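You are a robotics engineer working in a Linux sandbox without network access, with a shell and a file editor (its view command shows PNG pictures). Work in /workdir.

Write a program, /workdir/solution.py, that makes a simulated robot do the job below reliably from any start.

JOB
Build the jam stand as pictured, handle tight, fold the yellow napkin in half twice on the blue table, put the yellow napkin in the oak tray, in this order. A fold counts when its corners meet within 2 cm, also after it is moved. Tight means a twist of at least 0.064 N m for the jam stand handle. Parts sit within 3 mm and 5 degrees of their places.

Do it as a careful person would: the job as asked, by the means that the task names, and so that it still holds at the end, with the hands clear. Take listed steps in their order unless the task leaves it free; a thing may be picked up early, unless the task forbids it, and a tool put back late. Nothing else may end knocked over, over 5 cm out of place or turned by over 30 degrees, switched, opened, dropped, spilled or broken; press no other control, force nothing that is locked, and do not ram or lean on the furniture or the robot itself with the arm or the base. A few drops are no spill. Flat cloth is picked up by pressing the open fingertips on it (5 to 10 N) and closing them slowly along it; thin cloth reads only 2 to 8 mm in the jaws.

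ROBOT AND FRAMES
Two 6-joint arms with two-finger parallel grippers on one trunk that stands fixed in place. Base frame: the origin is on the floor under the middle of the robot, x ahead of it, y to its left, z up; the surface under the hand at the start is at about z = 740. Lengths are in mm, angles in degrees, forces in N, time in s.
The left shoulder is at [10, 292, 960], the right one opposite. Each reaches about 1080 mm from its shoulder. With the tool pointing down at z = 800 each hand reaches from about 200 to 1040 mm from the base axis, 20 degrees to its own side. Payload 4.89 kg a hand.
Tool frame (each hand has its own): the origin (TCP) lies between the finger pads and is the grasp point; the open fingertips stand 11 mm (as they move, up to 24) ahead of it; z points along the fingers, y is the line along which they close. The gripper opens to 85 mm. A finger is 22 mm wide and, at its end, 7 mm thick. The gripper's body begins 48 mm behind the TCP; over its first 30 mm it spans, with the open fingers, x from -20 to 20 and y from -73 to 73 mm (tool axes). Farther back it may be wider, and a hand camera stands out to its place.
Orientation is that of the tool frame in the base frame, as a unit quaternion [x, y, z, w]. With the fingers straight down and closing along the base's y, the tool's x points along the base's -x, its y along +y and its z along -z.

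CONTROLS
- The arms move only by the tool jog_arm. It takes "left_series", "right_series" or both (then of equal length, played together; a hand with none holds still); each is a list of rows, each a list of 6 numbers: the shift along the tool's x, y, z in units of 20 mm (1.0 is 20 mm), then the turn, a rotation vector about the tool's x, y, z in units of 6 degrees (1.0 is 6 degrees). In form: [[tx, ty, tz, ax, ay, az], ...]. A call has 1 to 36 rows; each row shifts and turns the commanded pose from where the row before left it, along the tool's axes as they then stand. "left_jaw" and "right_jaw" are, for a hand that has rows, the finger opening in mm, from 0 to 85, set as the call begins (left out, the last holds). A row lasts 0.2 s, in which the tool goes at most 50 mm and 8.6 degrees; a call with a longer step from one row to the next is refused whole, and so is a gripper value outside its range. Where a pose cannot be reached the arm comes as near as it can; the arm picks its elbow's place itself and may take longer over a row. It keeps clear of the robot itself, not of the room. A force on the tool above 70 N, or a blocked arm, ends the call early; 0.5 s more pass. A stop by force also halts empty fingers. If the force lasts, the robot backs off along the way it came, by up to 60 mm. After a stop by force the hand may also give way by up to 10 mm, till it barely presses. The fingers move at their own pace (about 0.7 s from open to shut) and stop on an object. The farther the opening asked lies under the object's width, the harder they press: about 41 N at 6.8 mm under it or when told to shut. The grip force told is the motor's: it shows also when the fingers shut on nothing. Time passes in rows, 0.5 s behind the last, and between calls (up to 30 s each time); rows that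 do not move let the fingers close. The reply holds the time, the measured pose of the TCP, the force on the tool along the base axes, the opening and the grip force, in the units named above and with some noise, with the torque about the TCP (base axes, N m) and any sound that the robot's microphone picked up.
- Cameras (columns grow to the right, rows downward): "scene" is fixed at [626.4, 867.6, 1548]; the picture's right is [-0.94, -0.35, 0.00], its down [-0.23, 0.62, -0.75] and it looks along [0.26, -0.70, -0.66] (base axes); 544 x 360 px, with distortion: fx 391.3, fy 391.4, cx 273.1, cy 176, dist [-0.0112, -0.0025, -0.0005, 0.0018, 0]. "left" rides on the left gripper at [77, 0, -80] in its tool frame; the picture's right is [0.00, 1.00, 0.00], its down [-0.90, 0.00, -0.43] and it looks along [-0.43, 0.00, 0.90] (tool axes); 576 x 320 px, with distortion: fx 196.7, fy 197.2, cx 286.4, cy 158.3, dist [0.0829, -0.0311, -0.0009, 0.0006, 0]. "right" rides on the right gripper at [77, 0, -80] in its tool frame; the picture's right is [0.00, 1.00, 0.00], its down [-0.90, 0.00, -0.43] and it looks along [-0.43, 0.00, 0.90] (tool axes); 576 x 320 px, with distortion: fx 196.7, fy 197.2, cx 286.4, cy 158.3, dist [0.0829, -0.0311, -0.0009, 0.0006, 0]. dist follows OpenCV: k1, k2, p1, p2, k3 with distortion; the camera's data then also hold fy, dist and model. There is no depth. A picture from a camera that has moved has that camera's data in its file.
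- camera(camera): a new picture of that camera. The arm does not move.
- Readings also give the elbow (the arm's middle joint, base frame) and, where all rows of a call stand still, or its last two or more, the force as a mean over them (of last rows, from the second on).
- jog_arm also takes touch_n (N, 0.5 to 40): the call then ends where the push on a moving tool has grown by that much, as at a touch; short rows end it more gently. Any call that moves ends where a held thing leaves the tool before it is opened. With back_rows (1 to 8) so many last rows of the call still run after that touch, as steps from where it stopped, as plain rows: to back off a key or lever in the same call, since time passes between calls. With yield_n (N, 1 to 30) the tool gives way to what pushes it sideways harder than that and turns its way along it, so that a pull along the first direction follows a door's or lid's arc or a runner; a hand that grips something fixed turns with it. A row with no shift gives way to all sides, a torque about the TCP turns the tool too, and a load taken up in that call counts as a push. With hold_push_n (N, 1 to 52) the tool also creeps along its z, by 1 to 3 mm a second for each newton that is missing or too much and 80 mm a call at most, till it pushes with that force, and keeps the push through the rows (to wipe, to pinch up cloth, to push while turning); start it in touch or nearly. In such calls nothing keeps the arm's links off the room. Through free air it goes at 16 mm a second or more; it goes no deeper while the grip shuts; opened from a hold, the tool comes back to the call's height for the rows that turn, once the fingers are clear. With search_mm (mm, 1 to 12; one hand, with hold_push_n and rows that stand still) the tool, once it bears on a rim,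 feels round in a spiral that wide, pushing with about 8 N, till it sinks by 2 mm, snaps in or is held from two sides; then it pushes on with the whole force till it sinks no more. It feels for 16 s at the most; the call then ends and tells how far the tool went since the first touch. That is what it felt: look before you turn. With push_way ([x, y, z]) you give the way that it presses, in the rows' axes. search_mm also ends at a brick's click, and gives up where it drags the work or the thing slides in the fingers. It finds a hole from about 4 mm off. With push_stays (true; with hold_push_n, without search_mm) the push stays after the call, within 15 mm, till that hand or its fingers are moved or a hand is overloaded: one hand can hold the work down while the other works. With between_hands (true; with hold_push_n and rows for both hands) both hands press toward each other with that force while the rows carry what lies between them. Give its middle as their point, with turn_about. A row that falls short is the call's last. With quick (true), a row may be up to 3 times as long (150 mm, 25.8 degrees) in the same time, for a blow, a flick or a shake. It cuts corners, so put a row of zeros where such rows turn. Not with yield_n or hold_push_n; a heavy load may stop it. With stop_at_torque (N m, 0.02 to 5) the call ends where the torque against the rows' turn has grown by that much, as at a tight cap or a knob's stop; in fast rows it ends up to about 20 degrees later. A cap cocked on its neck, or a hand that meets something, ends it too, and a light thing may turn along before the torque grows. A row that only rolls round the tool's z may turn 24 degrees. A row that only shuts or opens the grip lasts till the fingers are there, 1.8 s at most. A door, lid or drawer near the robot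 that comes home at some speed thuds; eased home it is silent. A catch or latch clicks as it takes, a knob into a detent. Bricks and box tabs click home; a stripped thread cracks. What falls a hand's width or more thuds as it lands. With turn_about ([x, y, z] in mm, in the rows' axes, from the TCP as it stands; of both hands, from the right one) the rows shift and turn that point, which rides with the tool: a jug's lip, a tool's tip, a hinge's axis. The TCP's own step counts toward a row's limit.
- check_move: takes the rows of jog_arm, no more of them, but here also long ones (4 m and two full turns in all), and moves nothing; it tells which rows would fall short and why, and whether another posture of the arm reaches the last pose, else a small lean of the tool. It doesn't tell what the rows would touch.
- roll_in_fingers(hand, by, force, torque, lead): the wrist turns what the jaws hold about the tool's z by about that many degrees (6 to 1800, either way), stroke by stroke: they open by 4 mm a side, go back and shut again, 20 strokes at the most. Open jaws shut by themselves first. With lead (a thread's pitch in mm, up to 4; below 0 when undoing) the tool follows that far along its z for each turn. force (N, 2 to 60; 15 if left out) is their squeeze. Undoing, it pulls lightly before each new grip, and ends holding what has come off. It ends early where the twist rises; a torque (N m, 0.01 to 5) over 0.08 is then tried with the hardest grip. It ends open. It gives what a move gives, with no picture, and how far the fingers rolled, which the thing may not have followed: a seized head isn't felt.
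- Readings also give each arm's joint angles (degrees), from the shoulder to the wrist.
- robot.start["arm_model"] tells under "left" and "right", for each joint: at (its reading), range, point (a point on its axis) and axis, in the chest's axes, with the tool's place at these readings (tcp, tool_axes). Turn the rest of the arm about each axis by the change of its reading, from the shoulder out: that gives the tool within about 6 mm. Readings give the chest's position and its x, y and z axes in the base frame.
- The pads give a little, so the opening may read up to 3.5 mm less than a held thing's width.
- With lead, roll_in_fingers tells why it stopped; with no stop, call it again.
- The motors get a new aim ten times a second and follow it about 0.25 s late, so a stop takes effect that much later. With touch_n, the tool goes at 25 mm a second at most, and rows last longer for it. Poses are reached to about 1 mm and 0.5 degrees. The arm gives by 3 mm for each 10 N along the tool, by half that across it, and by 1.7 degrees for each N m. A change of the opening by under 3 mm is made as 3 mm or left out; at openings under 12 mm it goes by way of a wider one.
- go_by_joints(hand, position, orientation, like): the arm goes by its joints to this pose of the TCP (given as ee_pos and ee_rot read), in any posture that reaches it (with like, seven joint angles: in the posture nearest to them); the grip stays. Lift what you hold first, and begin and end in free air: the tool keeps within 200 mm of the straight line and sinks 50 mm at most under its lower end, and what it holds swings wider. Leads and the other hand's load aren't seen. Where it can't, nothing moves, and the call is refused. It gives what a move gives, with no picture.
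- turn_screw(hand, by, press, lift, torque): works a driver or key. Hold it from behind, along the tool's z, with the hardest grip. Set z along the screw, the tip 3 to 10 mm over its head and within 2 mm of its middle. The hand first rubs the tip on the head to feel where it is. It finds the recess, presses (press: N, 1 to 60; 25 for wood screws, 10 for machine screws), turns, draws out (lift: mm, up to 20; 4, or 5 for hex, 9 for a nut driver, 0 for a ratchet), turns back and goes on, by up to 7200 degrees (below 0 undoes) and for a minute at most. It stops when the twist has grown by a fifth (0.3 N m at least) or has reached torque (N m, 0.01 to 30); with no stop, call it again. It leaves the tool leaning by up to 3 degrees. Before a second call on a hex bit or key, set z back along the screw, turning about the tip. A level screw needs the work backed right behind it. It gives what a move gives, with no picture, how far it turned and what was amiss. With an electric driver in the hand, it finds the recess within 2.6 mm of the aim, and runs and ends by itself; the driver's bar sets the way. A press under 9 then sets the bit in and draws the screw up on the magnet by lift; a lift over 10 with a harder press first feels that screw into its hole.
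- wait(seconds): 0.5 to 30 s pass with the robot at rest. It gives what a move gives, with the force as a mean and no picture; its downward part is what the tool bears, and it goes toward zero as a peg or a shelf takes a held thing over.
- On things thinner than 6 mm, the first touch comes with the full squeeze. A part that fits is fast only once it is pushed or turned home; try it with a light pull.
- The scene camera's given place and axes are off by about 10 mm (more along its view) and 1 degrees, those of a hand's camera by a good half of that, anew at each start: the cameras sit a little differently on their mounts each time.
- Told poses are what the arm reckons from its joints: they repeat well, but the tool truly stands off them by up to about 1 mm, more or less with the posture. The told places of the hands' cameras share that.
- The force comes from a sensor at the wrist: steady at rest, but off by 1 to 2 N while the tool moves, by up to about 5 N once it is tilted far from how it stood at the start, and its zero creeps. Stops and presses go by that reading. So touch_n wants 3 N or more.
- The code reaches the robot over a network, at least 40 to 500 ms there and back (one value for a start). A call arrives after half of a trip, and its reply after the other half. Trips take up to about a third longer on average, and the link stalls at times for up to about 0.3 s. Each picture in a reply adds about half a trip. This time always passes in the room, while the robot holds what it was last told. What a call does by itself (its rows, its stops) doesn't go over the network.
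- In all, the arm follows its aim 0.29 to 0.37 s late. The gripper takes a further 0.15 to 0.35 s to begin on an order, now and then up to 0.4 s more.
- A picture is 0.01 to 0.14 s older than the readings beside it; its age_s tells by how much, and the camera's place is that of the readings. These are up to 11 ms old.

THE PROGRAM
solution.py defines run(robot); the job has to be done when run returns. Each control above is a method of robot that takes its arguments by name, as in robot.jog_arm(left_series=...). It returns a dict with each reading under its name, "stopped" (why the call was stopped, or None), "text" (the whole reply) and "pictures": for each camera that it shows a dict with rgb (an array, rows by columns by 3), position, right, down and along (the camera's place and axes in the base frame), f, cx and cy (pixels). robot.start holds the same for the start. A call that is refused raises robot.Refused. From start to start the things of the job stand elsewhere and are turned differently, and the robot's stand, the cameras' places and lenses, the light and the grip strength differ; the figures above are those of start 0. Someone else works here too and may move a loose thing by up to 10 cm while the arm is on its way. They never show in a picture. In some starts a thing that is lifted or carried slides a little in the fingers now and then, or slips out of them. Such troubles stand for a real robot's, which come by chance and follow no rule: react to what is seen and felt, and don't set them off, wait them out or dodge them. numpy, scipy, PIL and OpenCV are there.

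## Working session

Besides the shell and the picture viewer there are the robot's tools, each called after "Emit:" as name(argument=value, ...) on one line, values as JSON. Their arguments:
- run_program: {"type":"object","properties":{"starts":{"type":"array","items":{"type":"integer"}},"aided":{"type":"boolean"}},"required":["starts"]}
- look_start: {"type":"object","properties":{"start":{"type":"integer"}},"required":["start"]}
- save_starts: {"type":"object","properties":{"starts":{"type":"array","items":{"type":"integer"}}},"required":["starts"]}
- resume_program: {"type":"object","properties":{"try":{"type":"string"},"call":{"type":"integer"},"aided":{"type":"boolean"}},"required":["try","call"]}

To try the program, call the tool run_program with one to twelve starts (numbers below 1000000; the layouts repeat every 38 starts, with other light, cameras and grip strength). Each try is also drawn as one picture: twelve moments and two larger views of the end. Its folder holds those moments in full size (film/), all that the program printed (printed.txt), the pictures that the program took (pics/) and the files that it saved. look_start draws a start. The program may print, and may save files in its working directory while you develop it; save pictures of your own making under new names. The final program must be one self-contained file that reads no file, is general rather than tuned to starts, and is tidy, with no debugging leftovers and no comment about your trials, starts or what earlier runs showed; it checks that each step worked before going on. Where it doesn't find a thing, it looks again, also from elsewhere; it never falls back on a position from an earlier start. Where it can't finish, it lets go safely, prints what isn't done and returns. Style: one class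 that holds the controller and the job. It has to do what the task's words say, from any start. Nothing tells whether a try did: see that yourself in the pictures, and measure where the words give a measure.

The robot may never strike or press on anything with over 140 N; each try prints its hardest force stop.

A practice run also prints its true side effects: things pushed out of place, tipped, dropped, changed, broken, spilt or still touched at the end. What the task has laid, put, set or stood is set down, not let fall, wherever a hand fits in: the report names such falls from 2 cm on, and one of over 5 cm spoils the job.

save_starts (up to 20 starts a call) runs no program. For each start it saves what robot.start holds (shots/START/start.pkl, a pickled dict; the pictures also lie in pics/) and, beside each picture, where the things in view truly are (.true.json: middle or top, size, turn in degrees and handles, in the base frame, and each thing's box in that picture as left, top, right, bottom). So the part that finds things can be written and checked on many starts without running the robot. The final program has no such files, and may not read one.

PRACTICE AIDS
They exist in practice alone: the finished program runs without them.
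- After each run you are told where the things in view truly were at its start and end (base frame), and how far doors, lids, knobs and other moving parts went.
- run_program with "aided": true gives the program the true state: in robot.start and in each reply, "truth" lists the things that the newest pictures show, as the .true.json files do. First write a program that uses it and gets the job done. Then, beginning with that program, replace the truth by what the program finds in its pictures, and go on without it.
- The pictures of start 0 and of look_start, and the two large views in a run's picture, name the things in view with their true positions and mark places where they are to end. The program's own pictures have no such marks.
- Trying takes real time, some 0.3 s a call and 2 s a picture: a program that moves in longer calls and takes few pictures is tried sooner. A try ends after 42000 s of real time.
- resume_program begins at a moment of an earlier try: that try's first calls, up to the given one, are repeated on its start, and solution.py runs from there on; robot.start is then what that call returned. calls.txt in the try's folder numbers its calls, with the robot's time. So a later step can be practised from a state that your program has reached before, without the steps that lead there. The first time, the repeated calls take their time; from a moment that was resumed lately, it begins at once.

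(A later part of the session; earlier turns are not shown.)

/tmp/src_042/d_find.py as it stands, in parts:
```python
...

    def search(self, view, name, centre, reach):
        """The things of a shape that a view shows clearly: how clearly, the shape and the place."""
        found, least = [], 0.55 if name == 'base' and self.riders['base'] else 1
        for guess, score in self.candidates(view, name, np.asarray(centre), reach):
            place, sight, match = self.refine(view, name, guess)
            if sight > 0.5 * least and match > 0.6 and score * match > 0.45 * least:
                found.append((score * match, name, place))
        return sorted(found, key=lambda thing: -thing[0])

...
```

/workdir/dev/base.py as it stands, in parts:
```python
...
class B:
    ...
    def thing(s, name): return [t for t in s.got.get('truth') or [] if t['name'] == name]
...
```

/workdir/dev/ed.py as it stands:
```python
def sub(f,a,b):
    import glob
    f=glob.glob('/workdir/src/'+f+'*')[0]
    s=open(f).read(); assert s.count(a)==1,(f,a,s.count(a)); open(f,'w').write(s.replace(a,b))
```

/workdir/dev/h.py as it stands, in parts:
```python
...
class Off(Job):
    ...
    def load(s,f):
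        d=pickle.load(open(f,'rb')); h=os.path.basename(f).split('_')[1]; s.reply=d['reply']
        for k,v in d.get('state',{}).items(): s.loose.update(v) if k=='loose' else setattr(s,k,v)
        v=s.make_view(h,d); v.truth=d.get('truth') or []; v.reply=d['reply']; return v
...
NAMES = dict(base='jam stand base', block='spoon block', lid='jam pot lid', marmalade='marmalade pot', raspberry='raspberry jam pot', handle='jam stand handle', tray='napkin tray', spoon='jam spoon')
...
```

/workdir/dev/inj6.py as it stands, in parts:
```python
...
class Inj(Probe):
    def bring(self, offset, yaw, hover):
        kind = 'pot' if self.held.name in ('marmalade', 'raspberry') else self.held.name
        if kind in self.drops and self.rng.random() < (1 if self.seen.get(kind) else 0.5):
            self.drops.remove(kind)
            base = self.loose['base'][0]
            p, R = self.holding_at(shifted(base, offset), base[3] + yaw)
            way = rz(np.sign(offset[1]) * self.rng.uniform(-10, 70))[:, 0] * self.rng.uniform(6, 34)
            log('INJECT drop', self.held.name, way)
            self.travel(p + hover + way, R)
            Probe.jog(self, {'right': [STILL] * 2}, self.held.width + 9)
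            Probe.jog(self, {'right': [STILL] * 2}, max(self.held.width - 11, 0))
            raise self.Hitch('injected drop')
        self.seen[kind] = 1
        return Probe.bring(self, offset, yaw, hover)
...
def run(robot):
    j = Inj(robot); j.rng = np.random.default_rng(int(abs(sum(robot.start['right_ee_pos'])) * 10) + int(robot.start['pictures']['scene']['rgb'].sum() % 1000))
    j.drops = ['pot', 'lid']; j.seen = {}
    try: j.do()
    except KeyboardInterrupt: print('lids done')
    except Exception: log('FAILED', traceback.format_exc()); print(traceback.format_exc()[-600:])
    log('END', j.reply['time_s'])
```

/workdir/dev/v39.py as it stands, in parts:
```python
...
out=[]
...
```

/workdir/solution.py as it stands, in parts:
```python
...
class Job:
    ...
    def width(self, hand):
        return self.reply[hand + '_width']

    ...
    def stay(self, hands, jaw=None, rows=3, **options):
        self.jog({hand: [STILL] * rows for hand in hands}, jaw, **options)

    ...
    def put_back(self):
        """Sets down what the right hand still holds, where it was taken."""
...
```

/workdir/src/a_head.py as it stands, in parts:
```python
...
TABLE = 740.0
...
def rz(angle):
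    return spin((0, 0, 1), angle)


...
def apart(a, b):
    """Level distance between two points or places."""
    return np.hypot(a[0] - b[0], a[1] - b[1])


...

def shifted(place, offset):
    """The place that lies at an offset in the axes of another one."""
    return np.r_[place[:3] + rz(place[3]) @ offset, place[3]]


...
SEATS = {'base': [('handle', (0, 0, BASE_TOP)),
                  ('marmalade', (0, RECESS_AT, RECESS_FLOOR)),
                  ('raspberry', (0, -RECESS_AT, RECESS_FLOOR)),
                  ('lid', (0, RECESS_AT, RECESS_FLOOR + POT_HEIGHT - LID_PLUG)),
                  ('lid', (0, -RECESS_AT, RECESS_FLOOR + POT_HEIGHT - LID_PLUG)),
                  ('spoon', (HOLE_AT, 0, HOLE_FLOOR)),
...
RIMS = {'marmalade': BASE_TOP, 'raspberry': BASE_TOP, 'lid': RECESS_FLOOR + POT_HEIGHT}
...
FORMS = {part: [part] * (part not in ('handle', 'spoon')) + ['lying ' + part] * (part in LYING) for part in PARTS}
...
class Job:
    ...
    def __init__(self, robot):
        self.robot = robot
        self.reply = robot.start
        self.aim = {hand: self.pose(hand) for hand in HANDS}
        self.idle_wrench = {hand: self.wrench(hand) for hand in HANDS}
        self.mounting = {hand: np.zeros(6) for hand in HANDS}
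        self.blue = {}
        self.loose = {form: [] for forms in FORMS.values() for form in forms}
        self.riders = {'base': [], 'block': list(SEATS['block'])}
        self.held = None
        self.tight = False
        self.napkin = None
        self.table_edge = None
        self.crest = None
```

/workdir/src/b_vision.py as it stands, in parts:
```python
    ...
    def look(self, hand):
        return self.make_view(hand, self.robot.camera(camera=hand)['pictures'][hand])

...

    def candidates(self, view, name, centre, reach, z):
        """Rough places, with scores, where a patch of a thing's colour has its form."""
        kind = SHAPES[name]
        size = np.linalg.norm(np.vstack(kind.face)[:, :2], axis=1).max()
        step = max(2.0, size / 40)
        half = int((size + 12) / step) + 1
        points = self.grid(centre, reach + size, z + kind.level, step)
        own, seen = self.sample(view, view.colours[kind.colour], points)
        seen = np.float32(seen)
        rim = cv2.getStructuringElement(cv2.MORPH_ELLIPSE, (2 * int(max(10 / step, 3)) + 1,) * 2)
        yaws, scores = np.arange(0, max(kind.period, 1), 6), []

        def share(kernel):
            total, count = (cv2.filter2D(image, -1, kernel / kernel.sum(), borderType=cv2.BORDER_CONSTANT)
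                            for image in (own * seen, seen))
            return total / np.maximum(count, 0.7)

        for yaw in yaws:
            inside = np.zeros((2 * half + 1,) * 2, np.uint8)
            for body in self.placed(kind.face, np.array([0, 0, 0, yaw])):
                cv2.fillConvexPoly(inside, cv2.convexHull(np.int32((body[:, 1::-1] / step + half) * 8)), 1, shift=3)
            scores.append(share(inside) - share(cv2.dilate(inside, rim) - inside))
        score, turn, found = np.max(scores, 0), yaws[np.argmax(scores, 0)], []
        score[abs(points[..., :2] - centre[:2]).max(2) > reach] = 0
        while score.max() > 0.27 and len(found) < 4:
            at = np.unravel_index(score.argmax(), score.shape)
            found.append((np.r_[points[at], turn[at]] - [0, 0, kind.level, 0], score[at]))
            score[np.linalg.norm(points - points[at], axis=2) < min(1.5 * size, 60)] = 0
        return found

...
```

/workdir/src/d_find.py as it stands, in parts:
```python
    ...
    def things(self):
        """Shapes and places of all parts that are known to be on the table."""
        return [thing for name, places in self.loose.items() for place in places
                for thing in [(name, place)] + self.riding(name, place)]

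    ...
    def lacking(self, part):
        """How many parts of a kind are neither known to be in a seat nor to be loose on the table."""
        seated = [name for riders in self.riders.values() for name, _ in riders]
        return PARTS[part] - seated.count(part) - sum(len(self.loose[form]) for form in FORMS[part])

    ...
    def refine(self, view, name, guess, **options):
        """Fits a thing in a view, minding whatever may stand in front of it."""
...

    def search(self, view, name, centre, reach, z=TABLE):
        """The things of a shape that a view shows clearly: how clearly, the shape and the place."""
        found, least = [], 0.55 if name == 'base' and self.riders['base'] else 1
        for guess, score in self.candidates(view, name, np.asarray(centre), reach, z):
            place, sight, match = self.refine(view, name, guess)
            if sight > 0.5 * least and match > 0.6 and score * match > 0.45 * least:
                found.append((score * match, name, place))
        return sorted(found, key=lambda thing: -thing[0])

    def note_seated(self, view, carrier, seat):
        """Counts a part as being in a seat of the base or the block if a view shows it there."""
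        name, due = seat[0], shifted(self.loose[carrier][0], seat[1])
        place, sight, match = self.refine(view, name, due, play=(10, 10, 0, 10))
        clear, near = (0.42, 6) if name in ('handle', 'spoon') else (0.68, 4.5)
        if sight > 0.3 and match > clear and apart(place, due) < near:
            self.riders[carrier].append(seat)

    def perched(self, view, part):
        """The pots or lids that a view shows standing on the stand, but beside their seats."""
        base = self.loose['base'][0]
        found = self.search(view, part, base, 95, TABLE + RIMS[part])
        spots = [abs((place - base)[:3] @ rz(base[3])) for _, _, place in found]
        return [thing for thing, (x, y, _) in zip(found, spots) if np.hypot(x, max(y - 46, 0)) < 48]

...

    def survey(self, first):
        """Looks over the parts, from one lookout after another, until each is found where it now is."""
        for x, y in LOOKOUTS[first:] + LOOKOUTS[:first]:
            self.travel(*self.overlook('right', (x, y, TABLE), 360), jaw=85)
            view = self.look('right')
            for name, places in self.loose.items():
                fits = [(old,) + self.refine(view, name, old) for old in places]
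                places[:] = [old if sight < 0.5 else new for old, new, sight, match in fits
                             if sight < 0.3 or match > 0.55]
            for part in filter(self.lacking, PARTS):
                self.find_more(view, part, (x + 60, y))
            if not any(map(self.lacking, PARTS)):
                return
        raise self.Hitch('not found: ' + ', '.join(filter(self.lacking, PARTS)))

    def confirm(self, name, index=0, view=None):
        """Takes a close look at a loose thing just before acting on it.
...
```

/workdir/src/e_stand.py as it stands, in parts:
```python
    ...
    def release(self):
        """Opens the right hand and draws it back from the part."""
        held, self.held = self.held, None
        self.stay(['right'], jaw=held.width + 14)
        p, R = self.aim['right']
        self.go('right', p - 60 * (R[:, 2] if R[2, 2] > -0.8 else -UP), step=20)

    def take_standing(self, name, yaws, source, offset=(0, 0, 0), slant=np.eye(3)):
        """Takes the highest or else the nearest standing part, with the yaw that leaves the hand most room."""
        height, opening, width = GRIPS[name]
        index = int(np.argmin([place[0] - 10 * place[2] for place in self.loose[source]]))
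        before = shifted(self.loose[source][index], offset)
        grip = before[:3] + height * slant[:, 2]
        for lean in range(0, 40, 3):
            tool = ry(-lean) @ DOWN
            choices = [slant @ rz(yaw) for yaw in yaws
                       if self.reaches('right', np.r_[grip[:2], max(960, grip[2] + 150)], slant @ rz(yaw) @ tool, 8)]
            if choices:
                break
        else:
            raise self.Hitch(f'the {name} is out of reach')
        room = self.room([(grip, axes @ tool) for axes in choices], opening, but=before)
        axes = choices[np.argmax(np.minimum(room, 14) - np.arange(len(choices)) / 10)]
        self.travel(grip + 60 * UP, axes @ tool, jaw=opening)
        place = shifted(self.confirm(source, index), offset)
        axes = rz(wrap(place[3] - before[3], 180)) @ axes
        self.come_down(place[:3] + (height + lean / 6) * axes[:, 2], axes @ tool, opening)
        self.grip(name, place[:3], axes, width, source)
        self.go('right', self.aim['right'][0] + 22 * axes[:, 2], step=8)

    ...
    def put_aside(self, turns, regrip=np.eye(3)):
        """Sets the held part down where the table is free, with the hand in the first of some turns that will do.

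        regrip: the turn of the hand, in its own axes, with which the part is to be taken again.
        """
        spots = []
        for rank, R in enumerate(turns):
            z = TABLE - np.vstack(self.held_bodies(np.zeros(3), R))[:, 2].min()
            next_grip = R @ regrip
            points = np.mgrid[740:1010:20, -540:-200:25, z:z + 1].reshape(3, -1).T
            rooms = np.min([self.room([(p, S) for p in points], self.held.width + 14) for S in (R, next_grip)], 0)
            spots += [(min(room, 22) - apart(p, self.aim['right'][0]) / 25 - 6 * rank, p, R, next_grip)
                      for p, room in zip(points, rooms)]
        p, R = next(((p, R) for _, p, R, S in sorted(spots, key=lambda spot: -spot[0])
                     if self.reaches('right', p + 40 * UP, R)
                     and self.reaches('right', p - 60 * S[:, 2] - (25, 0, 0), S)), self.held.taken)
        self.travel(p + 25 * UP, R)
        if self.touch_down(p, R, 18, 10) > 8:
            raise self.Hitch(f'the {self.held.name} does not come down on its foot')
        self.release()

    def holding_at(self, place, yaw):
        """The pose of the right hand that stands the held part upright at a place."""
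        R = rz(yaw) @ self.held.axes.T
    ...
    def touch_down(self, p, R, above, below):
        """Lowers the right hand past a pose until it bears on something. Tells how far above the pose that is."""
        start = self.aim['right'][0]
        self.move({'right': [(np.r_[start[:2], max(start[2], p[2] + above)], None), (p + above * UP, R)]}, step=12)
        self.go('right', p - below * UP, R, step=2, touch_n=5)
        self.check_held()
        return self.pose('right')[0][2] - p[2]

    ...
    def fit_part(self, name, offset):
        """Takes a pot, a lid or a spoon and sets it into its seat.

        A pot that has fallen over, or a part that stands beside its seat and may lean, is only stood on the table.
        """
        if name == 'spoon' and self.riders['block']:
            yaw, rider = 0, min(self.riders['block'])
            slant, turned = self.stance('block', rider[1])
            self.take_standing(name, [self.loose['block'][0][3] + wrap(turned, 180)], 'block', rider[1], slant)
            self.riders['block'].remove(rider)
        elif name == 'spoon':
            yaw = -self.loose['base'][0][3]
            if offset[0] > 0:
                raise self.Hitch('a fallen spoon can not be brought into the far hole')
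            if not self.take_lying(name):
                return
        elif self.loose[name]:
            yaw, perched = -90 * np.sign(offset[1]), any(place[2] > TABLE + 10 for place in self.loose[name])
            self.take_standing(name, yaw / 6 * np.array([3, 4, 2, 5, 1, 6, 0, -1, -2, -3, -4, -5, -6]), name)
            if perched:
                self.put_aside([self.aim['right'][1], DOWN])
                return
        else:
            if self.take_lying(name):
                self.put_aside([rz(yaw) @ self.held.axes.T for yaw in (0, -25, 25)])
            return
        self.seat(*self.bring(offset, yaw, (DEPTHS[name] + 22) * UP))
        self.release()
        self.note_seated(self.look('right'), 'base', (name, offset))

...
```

```bash
cd /workdir/dev && cat > v57.py <<'EOF'
from h import *
from multiprocessing import Pool
cv2.setNumThreads(1)
def one(f):
    j=Off(); v=j.load(f); out=[]
    if not j.riders['base']: return out
    tb=[t for t in v.truth if t['name']=='jam stand base']
    if not tb: return out
    base=np.r_[tb[0]['centre'][:2],740,tb[0]['yaw']+90]
    j.loose={k:[] for k in j.loose}; j.loose['base']=[base]
    for part in RIMS:
        if not j.lacking(part): continue
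        T=[t for t in v.truth if t['name']==NAMES[part] and t['centre'][2]>775 and not any(n==part and apart(p,t['centre'])<10 for n,p in j.things())]
        got=0
        for guess,score in j.candidates(v,part,base,95,TABLE+RIMS[part]):
            place,sight,match=j.refine(v,part,guess)
            x,y,_=abs((place-base)[:3]@rz(base[3]))
            if np.hypot(x,max(y-46,0))>48 or any(n==part and apart(p,place)<35 for n,p in j.things()): continue
            t=[t for t in T if apart(t['centre'],place)<25]
            out.append((f.split('/')[-2][-4:]+'/'+f.split('/')[-1][:9],part,bool(t),t[0].get('tilt',0) if t else -1,score,sight,match,apart(t[0]['centre'],guess) if t else 0,apart(t[0]['centre'],place) if t else 0)); got+=bool(t)
        if T and not got: out.append((f.split('/')[-2][-4:]+'/'+f.split('/')[-1][:9],part,None,T[0].get('tilt',0),0,0,0,0,0))
    return out
fs=sorted(glob.glob('/workdir/runs/048_*/p*_right_survey*.pkl'))
with Pool(6) as P: R=[r for rs in P.map(one,fs) for r in rs]
pickle.dump(R,open('/tmp/R57.pkl','wb'))
print(len(fs))
for part in RIMS:
    F=np.array([r[4:7] for r in R if r[1]==part and r[2] is False]).reshape(-1,3)
    print(part,'false',len(F),np.round(F[np.argsort(-F[:,0]*F[:,2])][:6],2).tolist())
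    for tilted in (0,1):
        Q=[r for r in R if r[1]==part and r[2] is not False and (r[3]>5)==tilted]
        A=np.array([r[4:] for r in Q if r[2]]).reshape(-1,5)
        print('  tilted',tilted,'n',len(Q),'missed',sum(r[2] is None for r in Q),np.round(np.percentile(A,[10,50,90],axis=0).T,2).tolist() if len(A) else '')
EOF
python v57.py
```

```text
254
marmalade false 0 []
  tilted 0 n 24 missed 14 [[0.61, 0.72, 0.94], [0.73, 1.0, 1.0], [0.87, 0.99, 1.0], [1.41, 2.12, 5.3], [0.24, 0.41, 1.56]]
  tilted 1 n 8 missed 5 [[0.77, 0.86, 0.87], [0.83, 1.0, 1.0], [0.95, 0.98, 0.98], [2.32, 3.61, 5.78], [2.21, 2.71, 3.31]]
raspberry false 4 [[0.4, 0.54, 0.0], [0.41, 0.51, 0.0], [0.39, 0.46, 0.0], [0.41, 0.49, 0.0]]
  tilted 0 n 2 missed 0 [[0.66, 0.73, 0.81], [1.0, 1.0, 1.0], [1.0, 1.0, 1.0], [1.3, 2.5, 3.7], [1.33, 1.89, 2.45]]
  tilted 1 n 34 missed 16 [[0.37, 0.71, 0.8], [0.57, 1.0, 1.0], [0.53, 0.63, 0.83], [1.0, 2.24, 5.0], [2.1, 4.7, 6.23]]
lid false 1 [[0.31, 0.62, 0.44]]
  tilted 0 n 1 missed 0 [[0.87, 0.87, 0.87], [0.89, 0.89, 0.89], [0.66, 0.66, 0.66], [2.0, 2.0, 2.0], [0.57, 0.57, 0.57]]
  tilted 1 n 62 missed 26 [[0.61, 0.81, 0.88], [0.43, 0.84, 1.0], [0.36, 0.57, 0.75], [2.12, 4.74, 6.66], [1.32, 3.97, 12.27]]
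```

```bash
cd /workdir/dev && cat > /tmp/e2.py <<'EOF'
from ed import sub
sub('b_', "def candidates(self, view, name, centre, reach, z):", "def candidates(self, view, name, centre, reach, z=TABLE):")
sub('d_', "    def search(self, view, name, centre, reach, z=TABLE):\n", "    def search(self, view, name, centre, reach):\n")
sub('d_', "self.candidates(view, name, np.asarray(centre), reach, z):", "self.candidates(view, name, np.asarray(centre), reach):")
s=open('/workdir/src/d_find.py').read()
a=s.index('    def perched('); b=s.index('    def survey(')
s=s[:a]+'''    def note_loose(self, part, form, place):
        if self.lacking(part) and all(part not in other or apart(place, at) > 35 for other, at in self.things()):
            self.loose[form].append(place)

    def note_perched(self, view, part):
        """Notes a pot or a lid that has fallen onto the stand. It may lean there, so it is told by its colour alone."""
        base = self.loose['base'][0]
        for place, score in self.candidates(view, part, base, 95, TABLE + RIMS[part]):
            x, y, _ = abs((place - base)[:3] @ rz(base[3]))
            if score > 0.55 and np.hypot(x, max(y - 46, 0)) < 48:
                self.note_loose(part, part, place)

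    def find_more(self, view, part, centre):
        """Looks for what is lacking of a kind of part: in its seats, elsewhere on the stand and on the table.

        A pot or a lid only counts as seated where the hand has set it.
        """
        for carrier, seats in SEATS.items():
            for seat in seats:
                vacant = seat[0] == part and self.loose[carrier] and seat not in self.riders[carrier]
                if vacant and self.lacking(part) and (part not in RIMS or seat == self.last_set):
                    self.note_seated(view, carrier, seat)
        if part in RIMS and self.tight and self.loose['base'] and self.lacking(part):
            self.note_perched(view, part)
        found = [thing for form in FORMS[part] if self.lacking(part) for thing in self.search(view, form, centre, 290)]
        for _, form, place in sorted(found, key=lambda thing: -thing[0]):
            self.note_loose(part, form, place)

'''+s[b:]
open('/workdir/src/d_find.py','w').write(s)
sub('a_', "        self.held = None\n", "        self.held = None\n        self.last_set = None\n")
sub('a_', '''def shifted(place, offset):''', '''def perched(place):
    """Whether a loose part stands on the stand and not on the table."""
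    return place[2] > TABLE + 10


def shifted(place, offset):''')
sub('e_', '''        self.release()
        self.note_seated(self.look('right'), 'base', (name, offset))
''', '''        self.release()
        self.last_set = name, offset
        self.note_seated(self.look('right'), 'base', self.last_set)
''')
sub('e_', '''            yaw, perched = -90 * np.sign(offset[1]), any(place[2] > TABLE + 10 for place in self.loose[name])
''', '''            yaw, fallen = -90 * np.sign(offset[1]), any(map(perched, self.loose[name]))
''')
sub('e_', "            if perched:\n", "            if fallen:\n")
sub('e_', '''        A pot that has fallen over, or a part that stands beside its seat and may lean, is only stood on the table.
''', '''        A pot that has fallen over, or a pot or lid that has fallen onto the stand, is only stood on the table.
''')
sub('e_', '''        before = shifted(self.loose[source][index], offset)
        grip = before[:3] + height * slant[:, 2]
''', '''        fallen, before = perched(self.loose[source][index]), shifted(self.loose[source][index], offset)
        grip, opening = before[:3] + height * slant[:, 2], opening + 12 * fallen
''')
sub('e_', "        place = shifted(self.confirm(source, index), offset)\n", "        place = before if fallen else shifted(self.confirm(source, index), offset)\n")
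sub('e_', "        if self.touch_down(p, R, 18, 10) > 8:\n", "        if self.touch_down(p, R, 18, 10) > 8 and self.held.source.startswith('lying'):\n")
EOF
PYTHONPATH=. python /tmp/e2.py && cd .. && dev/build.sh && awk 'length>120' src/*.py; cd runs; echo "first-look results after release:"; for f in 03[1348]_*/log.txt; do awk '/LOOK right fit_part/{w=1;next} w&&/SITS/{print $3,$NF; w=0}' $f; done | sort | uniq -c; grep -E "FIT lid" 048_start2000/log.txt | tail -1; python - <<'EOF'
import pickle,glob
f=sorted(glob.glob('/workdir/runs/048_start2000/p*survey*.pkl'))[-3]
print([t for t in pickle.load(open(f,'rb'))['truth'] if 'lid' in t['name']])
EOF
```

```text
1450 solution.py
first-look results after release:
     94 ('lid', True
     47 ('marmalade', True
      5 ('raspberry', False
     42 ('raspberry', True
      5 ('spoon', False
     88 ('spoon', True
   FIT lid [ 678.5 -324.5  807.     1.6] moved [0. 0. 0. 0.] sight 0.00 match 0.00 off [ -55.5 -188.5] yaw 20.6 z [725.0, 789.0] tilt 132
[{'name': 'jam pot lid', 'centre': [734.0, -136.0, 757.0], 'size': [56.0, 56.0, 29.0], 'yaw': 71.0, 'tilt': 132, 'foot_top_z': [725.0, 789.0]}, {'name': 'jam pot lid', 'centre': [947.0, -402.0, 754.0], 'size': [56.0, 56.0, 29.0], 'yaw': -105.0, 'tilt': 0, 'foot_top_z': [740.0, 769.0]}]
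```

```bash
cd /workdir/dev && cat > /tmp/e3.py <<'EOF'
from ed import sub
sub('d_', "        if part in RIMS and self.tight and self.loose['base'] and self.lacking(part):\n", "        if part in RIMS and self.tight and not self.last_set and self.loose['base'] and self.lacking(part):\n")
sub('e_', '''            self.put_back()
        self.held = None
''', '''            self.put_back()
        self.held = self.last_set = None
''')
sub('d_', "        A pot or a lid only counts as seated where the hand has set it.\n", "        A pot or a lid only counts as seated where the hand has just set it.\n")
EOF
PYTHONPATH=. python /tmp/e3.py && cd .. && cat src/[a-y]_*.py dev/probe.py dev/inj6.py > solution.py; python -m py_compile solution.py
```

```text
(no output)
```

Emit:
run_program(starts=[2001,2003,2004,2005,2009,2010,2011,2012], aided=true)

```text
start 2001: the program ran to its end; ended at 613 s after 208 calls; force stops 0; side effects: none; picture: runs/049_start2001/film.png
truly, at the start (base frame, mm): jam stand base middle [688.0, -285.0, 755.0], turned -86.0 degrees; marmalade pot middle [848.0, -191.0, 770.0], turned -78.0 degrees; jam pot lid middle [950.0, -192.0, 754.0], turned -118.0 degrees; raspberry jam pot middle [785.0, -313.0, 770.0], turned -89.0 degrees; jam pot lid middle [953.0, -389.0, 754.0], turned -76.0 degrees; jam spoon middle [760.0, -450.0, 804.0], turned -67.0 degrees; jam spoon middle [808.0, -430.0, 804.0], turned -67.0 degrees; jam stand handle middle [1042.0, -276.0, 751.0], turned 175.0 degrees; yellow napkin middle [835.0, 25.0, 741.0], its own corners [[637.0, 177.0, 741.0], [679.0, -172.0, 741.0], [1034.0, -129.0, 741.0], [991.0, 221.0, 741.0]], 99% lying open; blue table top [960.0, 20.0, 740.0], turned -90.0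 degrees; napkin tray top [910.0, 413.0, 745.0], turned -83.0 degrees; spoon block middle [784.0, -440.0, 751.0], turned -67.0 degrees; oak tray middle [910.0, 413.0, 757.0], turned -83.0 degrees
truly, at the end (base frame, mm): jam stand base middle [687.0, -285.0, 755.0], turned -86.0 degrees; marmalade pot middle [683.0, -231.0, 783.0], turned -160.0 degrees; jam pot lid middle [684.0, -231.0, 821.0], turned 170.0 degrees; raspberry jam pot middle [691.0, -338.0, 783.0], turned -13.0 degrees; jam pot lid middle [715.0, -401.0, 756.0], turned 67.0 degrees; jam spoon middle [761.0, -452.0, 804.0], turned -65.0 degrees; jam spoon middle [808.0, -431.0, 804.0], turned -65.0 degrees; jam stand handle middle [687.0, -285.0, 820.0], turned -38.0 degrees; yellow napkin middle [835.0, 25.0, 741.0], its own corners [[637.0, 177.0, 741.0], [679.0, -172.0, 741.0], [1034.0, -129.0, 741.0], [991.0, 221.0, 741.0]], 99% lying open; blue table top [960.0, 20.0, 740.0], turned -90.0 degrees; napkin tray top [910.0, 413.0, 745.0], turned -83.0 degrees; spoon block middle [785.0, -442.0, 751.0], turned -65.0 degrees; oak tray middle [910.0, 413.0, 757.0], turned -83.0 degrees
Not done: building the jam stand, the first fold, the second fold, laying the napkin in the tray (the lid is no longer where it was).

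start 2003: the program ran to its end; ended at 474 s after 157 calls; force stops 0; side effects: none; picture: runs/049_start2003/film.png
truly, at the start (base frame, mm): jam stand base middle [664.0, -319.0, 755.0], turned -91.0 degrees; marmalade pot middle [786.0, -247.0, 770.0], turned -85.0 degrees; jam pot lid middle [885.0, -192.0, 754.0], turned -109.0 degrees; raspberry jam pot middle [789.0, -335.0, 770.0], turned -77.0 degrees; jam pot lid middle [880.0, -304.0, 754.0], turned -95.0 degrees; jam spoon middle [826.0, -436.0, 804.0], turned -98.0 degrees; jam spoon middle [878.0, -443.0, 804.0], turned -98.0 degrees; jam stand handle middle [979.0, -317.0, 751.0], turned -148.0 degrees; yellow napkin middle [835.0, 25.0, 741.0], its own corners [[637.0, 177.0, 741.0], [679.0, -172.0, 741.0], [1034.0, -129.0, 741.0], [991.0, 221.0, 741.0]], 99% lying open; blue table top [960.0, 20.0, 740.0], turned -90.0 degrees; napkin tray top [932.0, 404.0, 745.0], turned -89.0 degrees; spoon block middle [852.0, -440.0, 751.0], turned -98.0 degrees
truly, at the end (base frame, mm): jam stand base middle [665.0, -319.0, 755.0], turned -91.0 degrees; marmalade pot middle [665.0, -266.0, 783.0], turned -130.0 degrees; jam pot lid middle [663.0, -372.0, 821.0], turned -23.0 degrees; raspberry jam pot middle [663.0, -373.0, 783.0], turned 17.0 degrees; jam pot lid middle [665.0, -267.0, 821.0], turned -141.0 degrees; jam spoon middle [826.0, -436.0, 804.0], turned -98.0 degrees; jam spoon middle [878.0, -443.0, 804.0], turned -98.0 degrees; jam stand handle middle [665.0, -319.0, 820.0], turned -35.0 degrees; yellow napkin middle [835.0, 25.0, 741.0], its own corners [[637.0, 177.0, 741.0], [679.0, -172.0, 741.0], [1034.0, -129.0, 741.0], [991.0, 221.0, 741.0]], 99%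 lying open; blue table top [960.0, 20.0, 740.0], turned -90.0 degrees; napkin tray top [932.0, 404.0, 745.0], turned -89.0 degrees; spoon block middle [852.0, -440.0, 751.0], turned -98.0 degrees
lids done

start 2004: the program ran to its end; ended at 403 s after 128 calls; force stops 0; side effects: none; picture: runs/049_start2004/film.png
truly, at the start (base frame, mm): jam stand base middle [675.0, -317.0, 755.0], turned -93.0 degrees; marmalade pot middle [851.0, -198.0, 770.0], turned -97.0 degrees; jam pot lid middle [870.0, -289.0, 754.0], turned -89.0 degrees; raspberry jam pot middle [773.0, -346.0, 770.0], turned -88.0 degrees; jam pot lid middle [949.0, -334.0, 754.0], turned -87.0 degrees; jam spoon middle [810.0, -446.0, 804.0], turned -108.0 degrees; jam spoon middle [860.0, -462.0, 804.0], turned -108.0 degrees; jam stand handle middle [1017.0, -272.0, 751.0], turned -171.0 degrees; yellow napkin middle [835.0, 25.0, 741.0], its own corners [[637.0, 177.0, 741.0], [679.0, -172.0, 741.0], [1034.0, -129.0, 741.0], [991.0, 221.0, 741.0]], 99% lying open; blue table top [960.0, 20.0, 740.0], turned -90.0 degrees; napkin tray top [904.0, 393.0, 745.0], turned -100.0 degrees; spoon block middle [835.0, -454.0, 751.0], turned -108.0 degrees; oak tray middle [904.0, 393.0, 757.0], turned -100.0 degrees
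truly, at the end (base frame, mm): jam stand base middle [676.0, -318.0, 755.0], turned -93.0 degrees; marmalade pot middle [679.0, -264.0, 783.0], turned -145.0 degrees; jam pot lid middle [870.0, -289.0, 754.0], turned -89.0 degrees; raspberry jam pot middle [677.0, -376.0, 791.0], turned -47.0 degrees; jam pot lid middle [949.0, -334.0, 754.0], turned -87.0 degrees; jam spoon middle [810.0, -446.0, 804.0], turned -108.0 degrees; jam spoon middle [860.0, -462.0, 804.0], turned -108.0 degrees; jam stand handle middle [676.0, -318.0, 820.0], turned -33.0 degrees; yellow napkin middle [835.0, 25.0, 741.0], its own corners [[637.0, 177.0, 741.0], [679.0, -172.0, 741.0], [1034.0, -129.0, 741.0], [991.0, 221.0, 741.0]], 99% lying open; blue table top [960.0, 20.0, 740.0], turned -90.0 degrees; napkin tray top [904.0, 393.0, 745.0], turned -100.0 degrees; spoon block middle [835.0, -454.0, 751.0], turned -108.0 degrees; oak tray middle [904.0, 393.0, 757.0], turned -100.0 degrees
Not done: building the jam stand, the first fold, the second fold, laying the napkin in the tray (the raspberry is not in the jaws).

start 2005: the program ran to its end; ended at 524 s after 171 calls; force stops 0; side effects: none; picture: runs/049_start2005/film.png
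truly, at the start (base frame, mm): jam stand base middle [681.0, -335.0, 755.0], turned -99.0 degrees; marmalade pot middle [822.0, -193.0, 770.0], turned -104.0 degrees; jam pot lid middle [901.0, -289.0, 754.0], turned -106.0 degrees; raspberry jam pot middle [806.0, -305.0, 770.0], turned -93.0 degrees; jam pot lid middle [938.0, -411.0, 754.0], turned -113.0 degrees; jam spoon middle [788.0, -445.0, 804.0], turned -75.0 degrees; jam spoon middle [839.0, -432.0, 804.0], turned -75.0 degrees; jam stand handle middle [1039.0, -230.0, 751.0], turned 161.0 degrees; yellow napkin middle [835.0, 25.0, 741.0], its own corners [[637.0, 177.0, 741.0], [679.0, -172.0, 741.0], [1034.0, -129.0, 741.0], [991.0, 221.0, 741.0]], 99% lying open; blue table top [960.0, 20.0, 740.0], turned -90.0 degrees; napkin tray top [879.0, 435.0, 745.0], turned -81.0 degrees; spoon block middle [814.0, -439.0, 751.0], turned -75.0 degrees
truly, at the end (base frame, mm): jam stand base middle [681.0, -333.0, 755.0], turned -99.0 degrees; marmalade pot middle [691.0, -280.0, 783.0], turned 148.0 degrees; jam pot lid middle [691.0, -280.0, 821.0], turned 139.0 degrees; raspberry jam pot middle [673.0, -387.0, 783.0], turned -58.0 degrees; jam pot lid middle [673.0, -386.0, 821.0], turned -78.0 degrees; jam spoon middle [788.0, -445.0, 804.0], turned -75.0 degrees; jam spoon middle [839.0, -432.0, 804.0], turned -75.0 degrees; jam stand handle middle [681.0, -333.0, 820.0], turned -41.0 degrees; yellow napkin middle [835.0, 25.0, 741.0], its own corners [[637.0, 177.0, 741.0], [679.0, -172.0, 741.0], [1034.0, -129.0, 741.0], [991.0, 221.0, 741.0]], 99% lying open; blue table top [960.0, 20.0, 740.0], turned -90.0 degrees; napkin tray top [879.0, 435.0, 745.0], turned -81.0 degrees; spoon block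 middle [814.0, -439.0, 751.0], turned -75.0 degrees; oak tray middle [879.0, 435.0, 757.0], turned -81.0 degrees
lids done

start 2009: the program ran to its end; ended at 475 s after 161 calls; force stops 0; side effects: none; picture: runs/049_start2009/film.png
truly, at the start (base frame, mm): jam stand base middle [683.0, -275.0, 755.0], turned -88.0 degrees; marmalade pot middle [807.0, -204.0, 770.0], turned -94.0 degrees; jam pot lid middle [954.0, -267.0, 754.0], turned -53.0 degrees; raspberry jam pot middle [794.0, -284.0, 770.0], turned -83.0 degrees; jam pot lid middle [928.0, -368.0, 754.0], turned -88.0 degrees; jam spoon middle [817.0, -450.0, 804.0], turned -104.0 degrees; jam spoon middle [868.0, -463.0, 804.0], turned -104.0 degrees; jam stand handle middle [1044.0, -214.0, 751.0], turned -159.0 degrees; yellow napkin middle [835.0, 25.0, 741.0], its own corners [[637.0, 177.0, 741.0], [679.0, -172.0, 741.0], [1034.0, -129.0, 741.0], [991.0, 221.0, 741.0]], 99% lying open; blue table top [960.0, 20.0, 740.0], turned -90.0 degrees; napkin tray top [913.0, 417.0, 745.0], turned -91.0 degrees; spoon block middle [843.0, -456.0, 751.0], turned -104.0 degrees
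truly, at the end (base frame, mm): jam stand base middle [684.0, -276.0, 755.0], turned -87.0 degrees; marmalade pot middle [681.0, -223.0, 783.0], turned -121.0 degrees; jam pot lid middle [687.0, -330.0, 821.0], turned -6.0 degrees; raspberry jam pot middle [686.0, -330.0, 783.0], turned 8.0 degrees; jam pot lid middle [681.0, -223.0, 821.0], turned -175.0 degrees; jam spoon middle [817.0, -450.0, 804.0], turned -104.0 degrees; jam spoon middle [868.0, -463.0, 804.0], turned -104.0 degrees; jam stand handle middle [684.0, -276.0, 820.0], turned -47.0 degrees; yellow napkin middle [835.0, 25.0, 741.0], its own corners [[637.0, 177.0, 741.0], [679.0, -172.0, 741.0], [1034.0, -129.0, 741.0], [991.0, 221.0, 741.0]], 99% lying open; blue table top [960.0, 20.0, 740.0], turned -90.0 degrees; napkin tray top [913.0, 417.0, 745.0], turned -91.0 degrees; spoon block middle [843.0, -456.0, 751.0], turned -104.0 degrees
lids done

start 2010: the program ran to its end; ended at 530 s after 202 calls; force stops 0; side effects: none; picture: runs/049_start2010/film.png
truly, at the start (base frame, mm): jam stand base middle [699.0, -288.0, 755.0], turned -89.0 degrees; marmalade pot middle [800.0, -220.0, 770.0], turned -82.0 degrees; jam pot lid middle [887.0, -229.0, 754.0], turned -107.0 degrees; raspberry jam pot middle [806.0, -306.0, 770.0], turned -84.0 degrees; jam pot lid middle [927.0, -354.0, 754.0], turned -76.0 degrees; jam spoon middle [877.0, -440.0, 804.0], turned -113.0 degrees; jam spoon middle [925.0, -461.0, 804.0], turned -113.0 degrees; jam stand handle middle [1027.0, -271.0, 751.0], turned -166.0 degrees; yellow napkin middle [835.0, 25.0, 741.0], its own corners [[637.0, 177.0, 741.0], [679.0, -172.0, 741.0], [1034.0, -129.0, 741.0], [991.0, 221.0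, 741.0]], 99% lying open; blue table top [960.0, 20.0, 740.0], turned -90.0 degrees; napkin tray top [925.0, 399.0, 745.0], turned -110.0 degrees; spoon block middle [901.0, -450.0, 751.0], turned -113.0 degrees
truly, at the end (base frame, mm): jam stand base middle [699.0, -288.0, 755.0], turned -89.0 degrees; marmalade pot middle [698.0, -234.0, 783.0], turned -169.0 degrees; jam pot lid middle [698.0, -235.0, 821.0], turned -174.0 degrees; raspberry jam pot middle [701.0, -341.0, 783.0], turned -38.0 degrees; jam pot lid middle [700.0, -340.0, 821.0], turned -13.0 degrees; jam spoon middle [877.0, -440.0, 804.0], turned -113.0 degrees; jam spoon middle [925.0, -461.0, 804.0], turned -113.0 degrees; jam stand handle middle [699.0, -288.0, 820.0], turned -44.0 degrees; yellow napkin middle [835.0, 25.0, 741.0], its own corners [[637.0, 177.0, 741.0], [679.0, -172.0, 741.0], [1034.0, -129.0, 741.0], [991.0, 221.0, 741.0]], 99% lying open; blue table top [960.0, 20.0, 740.0], turned -90.0 degrees; napkin tray top [925.0, 399.0, 745.0], turned -110.0 degrees; spoon block middle [901.0, -450.0, 751.0], turned -113.0 degrees
lids done

start 2011: the program ran to its end; ended at 515 s after 180 calls; force stops 0; side effects: none; picture: runs/049_start2011/film.png
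truly, at the start (base frame, mm): jam stand base middle [688.0, -279.0, 755.0], turned -98.0 degrees; marmalade pot middle [835.0, -202.0, 770.0], turned -91.0 degrees; jam pot lid middle [878.0, -296.0, 754.0], turned -91.0 degrees; raspberry jam pot middle [796.0, -336.0, 770.0], turned -104.0 degrees; jam pot lid middle [947.0, -411.0, 754.0], turned -97.0 degrees; jam spoon middle [823.0, -434.0, 804.0], turned -93.0 degrees; jam spoon middle [875.0, -436.0, 804.0], turned -93.0 degrees; jam stand handle middle [963.0, -286.0, 751.0], turned -157.0 degrees; yellow napkin middle [835.0, 25.0, 741.0], its own corners [[637.0, 177.0, 741.0], [679.0, -172.0, 741.0], [1034.0, -129.0, 741.0], [991.0, 221.0, 741.0]], 99% lying open; blue table top [960.0, 20.0, 740.0], turned -90.0 degrees; napkin tray top [784.0, 410.0, 745.0], turned -97.0 degrees; spoon block middle [849.0, -435.0, 751.0], turned -93.0 degrees; oak tray middle [784.0, 410.0, 757.0], turned -97.0 degrees
truly, at the end (base frame, mm): jam stand base middle [685.0, -280.0, 755.0], turned -98.0 degrees; marmalade pot middle [692.0, -226.0, 783.0], turned 162.0 degrees; jam pot lid middle [692.0, -227.0, 821.0], turned -143.0 degrees; raspberry jam pot middle [677.0, -333.0, 783.0], turned -65.0 degrees; jam pot lid middle [677.0, -332.0, 821.0], turned -42.0 degrees; jam spoon middle [823.0, -434.0, 804.0], turned -93.0 degrees; jam spoon middle [875.0, -436.0, 804.0], turned -93.0 degrees; jam stand handle middle [685.0, -280.0, 820.0], turned -36.0 degrees; yellow napkin middle [835.0, 25.0, 741.0], its own corners [[637.0, 177.0, 741.0], [679.0, -172.0, 741.0], [1034.0, -129.0, 741.0], [991.0, 221.0, 741.0]], 99% lying open; blue table top [960.0, 20.0, 740.0], turned -90.0 degrees; napkin tray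 top [784.0, 410.0, 745.0], turned -97.0 degrees; spoon block middle [849.0, -435.0, 751.0], turned -93.0 degrees; oak tray middle [784.0, 410.0, 757.0], turned -97.0 degrees
lids done

start 2012: the program ran to its end; ended at 421 s after 128 calls; force stops 0; side effects: none; picture: runs/049_start2012/film.png
truly, at the start (base frame, mm): jam stand base middle [684.0, -318.0, 755.0], turned -97.0 degrees; marmalade pot middle [845.0, -193.0, 770.0], turned -108.0 degrees; jam pot lid middle [897.0, -279.0, 754.0], turned -101.0 degrees; raspberry jam pot middle [798.0, -321.0, 770.0], turned -93.0 degrees; jam pot lid middle [949.0, -380.0, 754.0], turned -113.0 degrees; jam spoon middle [794.0, -466.0, 804.0], turned -76.0 degrees; jam spoon middle [844.0, -453.0, 804.0], turned -76.0 degrees; jam stand handle middle [1023.0, -217.0, 751.0], turned -159.0 degrees; yellow napkin middle [835.0, 25.0, 741.0], its own corners [[637.0, 177.0, 741.0], [679.0, -172.0, 741.0], [1034.0, -129.0, 741.0], [991.0, 221.0, 741.0]], 99% lying open; blue table top [960.0, 20.0, 740.0], turned -90.0 degrees; napkin tray top [809.0, 433.0, 745.0], turned -75.0 degrees; spoon block middle [819.0, -460.0, 751.0], turned -76.0 degrees; oak tray middle [809.0, 433.0, 757.0], turned -75.0 degrees
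truly, at the end (base frame, mm): jam stand base middle [684.0, -318.0, 755.0], turned -97.0 degrees; marmalade pot middle [694.0, -262.0, 790.0], turned -160.0 degrees; jam pot lid middle [897.0, -279.0, 754.0], turned -101.0 degrees; raspberry jam pot middle [798.0, -321.0, 770.0], turned -93.0 degrees; jam pot lid middle [949.0, -380.0, 754.0], turned -113.0 degrees; jam spoon middle [794.0, -466.0, 804.0], turned -76.0 degrees; jam spoon middle [844.0, -453.0, 804.0], turned -76.0 degrees; jam stand handle middle [684.0, -318.0, 820.0], turned -43.0 degrees; yellow napkin middle [835.0, 25.0, 741.0], its own corners [[637.0, 177.0, 741.0], [679.0, -172.0, 741.0], [1034.0, -129.0, 741.0], [991.0, 221.0, 741.0]], 99% lying open; blue table top [960.0, 20.0, 740.0], turned -90.0 degrees; napkin tray top [809.0, 433.0, 745.0], turned -75.0 degrees; oak tray middle [809.0, 433.0, 757.0], turned -75.0 degrees; spoon block middle [819.0, -460.0, 751.0], turned -76.0 degrees
Not done: building the jam stand, the first fold, the second fold, laying the napkin in the tray (the marmalade is not in the jaws).
```

```bash
cd /workdir/runs; for s in 2004 2012 2003 2005; do echo "== $s"; grep -E "INJECT|HITCH|grip<take_standing|AT (marm|rasp)" 049_start$s/log.txt | awk '/INJECT/{f=1} f' | sed 's/   */ /g' | grep -vE "AT.* 740\. " | cut -c1-150 | head -9; done; python - <<'EOF'
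import pickle,glob
f=sorted(glob.glob('/workdir/runs/049_start2001/p*survey*.pkl'))[-1]
print([t for t in pickle.load(open(f,'rb'))['truth'] if 'lid' in t['name']])
EOF
grep -E "INJECT|HITCH" 049_start2001/log.txt
```

```text
== 2004
INJECT drop raspberry [ 12.6 -16.6 0. ]
HITCH Hitch('injected drop')
 AT raspberry [ 674.6 -372.9 762. 0. ] off [-1.4 3.1] yaw -44.0 z [752.0, 829.0] tilt 22
83 R 273.0 grip<take_standing<fit_part [674.7, -372.7, 819.6] F [-1.36, 0.23, 0.68] w 61.2 34.2 
HITCH Hitch('the raspberry is not in the jaws')
 AT raspberry [ 676.3 -378.9 762. 0. ] off [ 0.3 -2.9] yaw -44.0 z [752.0, 829.0] tilt 22
93 R 302.9 grip<take_standing<fit_part [676.4, -378.6, 821.0] F [-2.3, 0.74, 3.34] w 59.6 33.7 
HITCH Hitch('the raspberry is not in the jaws')
 AT raspberry [ 676.3 -378.8 762. 0. ] off [ 0.3 -2.8] yaw -43.0 z [752.0, 829.0] tilt 22
== 2012
INJECT drop marmalade [14.9 6.8 0. ]
HITCH Hitch('injected drop')
 AT marmalade [ 687.9 -262.5 762. 0. ] off [-6.1 -0.5] yaw 70.0 z [751.0, 830.0] tilt 21
65 R 235.0 grip<take_standing<fit_part [687.6, -262.8, 819.0] F [-0.07, -0.4, 1.18] w 61.6 34.7 
HITCH Hitch('the marmalade is not in the jaws')
 AT marmalade [ 688. -262.6 762. 0. ] off [-6. -0.6] yaw 70.0 z [751.0, 830.0] tilt 21
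83 R 289.1 grip<take_standing<fit_part [688.4, -262.8, 819.9] F [-0.53, -0.83, 1.29] w 61.2 34.9 
HITCH Hitch('the marmalade is not in the jaws')
 AT marmalade [ 688. -262.8 762. 0. ] off [-6. -0.8] yaw 70.0 z [751.0, 830.0] tilt 20
== 2003
INJECT drop raspberry [13.2 -5.6 0. ]
HITCH Hitch('injected drop')
 AT raspberry [ 664.5 -375.1 762. 0. ] off [ 1.5 -2.1] yaw -63.0 z [753.0, 813.0] tilt 0
77 R 273.8 grip<take_standing<fit_part [664.1, -374.0, 819.5] F [-0.89, 0.68, 1.01] w 55.9 34.0 
89 R 306.5 grip<take_standing<fit_part [739.9, -439.6, 797.3] F [0.18, -0.31, 0.68] w 55.9 32.8 
109 R 348.5 grip<take_standing<fit_part [878.0, -303.7, 779.6] F [0.09, -0.11, 0.51] w 17.7 33.2 
123 R 382.3 grip<take_standing<fit_part [884.1, -191.8, 779.6] F [0.22, -0.25, 0.91] w 17.7 33.6 
INJECT drop lid [16.9 -6.5 0. ]
HITCH Hitch('injected drop')
== 2005
INJECT drop marmalade [19.4 11.3 0. ]
HITCH Hitch('injected drop')
 AT marmalade [ 712.2 -267.8 762. 0. ] off [1.2 1.2] yaw 69.0 z [762.0, 822.0] tilt 0
75 R 274.9 grip<take_standing<fit_part [712.2, -267.9, 819.2] F [-0.47, -0.56, 0.78] w 55.7 38.3 
87 R 308.2 grip<take_standing<fit_part [762.1, -215.9, 797.8] F [-0.65, -0.31, 0.83] w 55.7 38.8 
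103 R 345.2 grip<take_standing<fit_part [807.6, -303.6, 796.7] F [-0.43, 0.19, 0.39] w 55.7 38.8 
123 R 391.7 grip<take_standing<fit_part [902.0, -287.7, 779.3] F [-0.42, -0.24, 0.94] w 18.0 39.1 
INJECT drop lid [9.3 4.9 0. ]
HITCH Hitch('injected drop')
[{'name': 'jam pot lid', 'centre': [684.0, -231.0, 821.0], 'size': [56.0, 56.0, 29.0], 'yaw': 170.0, 'tilt': 0, 'foot_top_z': [807.0, 836.0]}, {'name': 'jam pot lid', 'centre': [715.0, -401.0, 756.0], 'size': [56.0, 56.0, 29.0], 'yaw': 67.0, 'tilt': 133, 'foot_top_z': [719.0, 794.0]}]
INJECT drop marmalade [25.  11.8  0. ]
HITCH Hitch('injected drop')
HITCH Hitch('the raspberry is no longer where it was')
INJECT drop lid [ 13.4 -30.    0. ]
HITCH Hitch('injected drop')
HITCH Hitch('the fingers met something on their way down')
HITCH Hitch('the fingers met something on their way down')
HITCH Hitch('not found: lid')
HITCH Hitch('not found: lid')
HITCH Hitch('the lid is no longer where it was')
```

```bash
cd /workdir/dev && cat > /tmp/e4.py <<'EOF'
from ed import sub
sub('e_', '''        """Shuts the right hand on a part and notes how the part sits in it."""
        self.stay(['right'], jaw=max(width - 11, 0))
        if abs(self.width('right') - width) > 3:
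''', '''        """Shuts the right hand on a part and notes how the part sits in it. One that leans reads wider at first."""
        self.stay(['right'], jaw=max(width - 11, 0))
        if not -3 < self.width('right') - width < 3 + width / 12:
''')
EOF
PYTHONPATH=. python /tmp/e4.py && cd .. && awk 'length>120' src/*.py; sed -e "s/self.rng.uniform(6, 34)/self.rng.uniform(6, 34) if self.first else rz(np.sign(offset[1]) * self.rng.uniform(-10, 70))[:, 0] * self.rng.uniform(8, 20)/; s/j.drops = \['pot', 'lid'\]/j.first = abs(robot.start['left_ee_pos'][0]) < 0; j.drops = ['pot', 'lid']/" dev/inj6.py > dev/inj7.py; cat src/[a-y]_*.py dev/probe.py dev/inj7.py > solution.py; python -m py_compile solution.py
```

```text
(no output)
```

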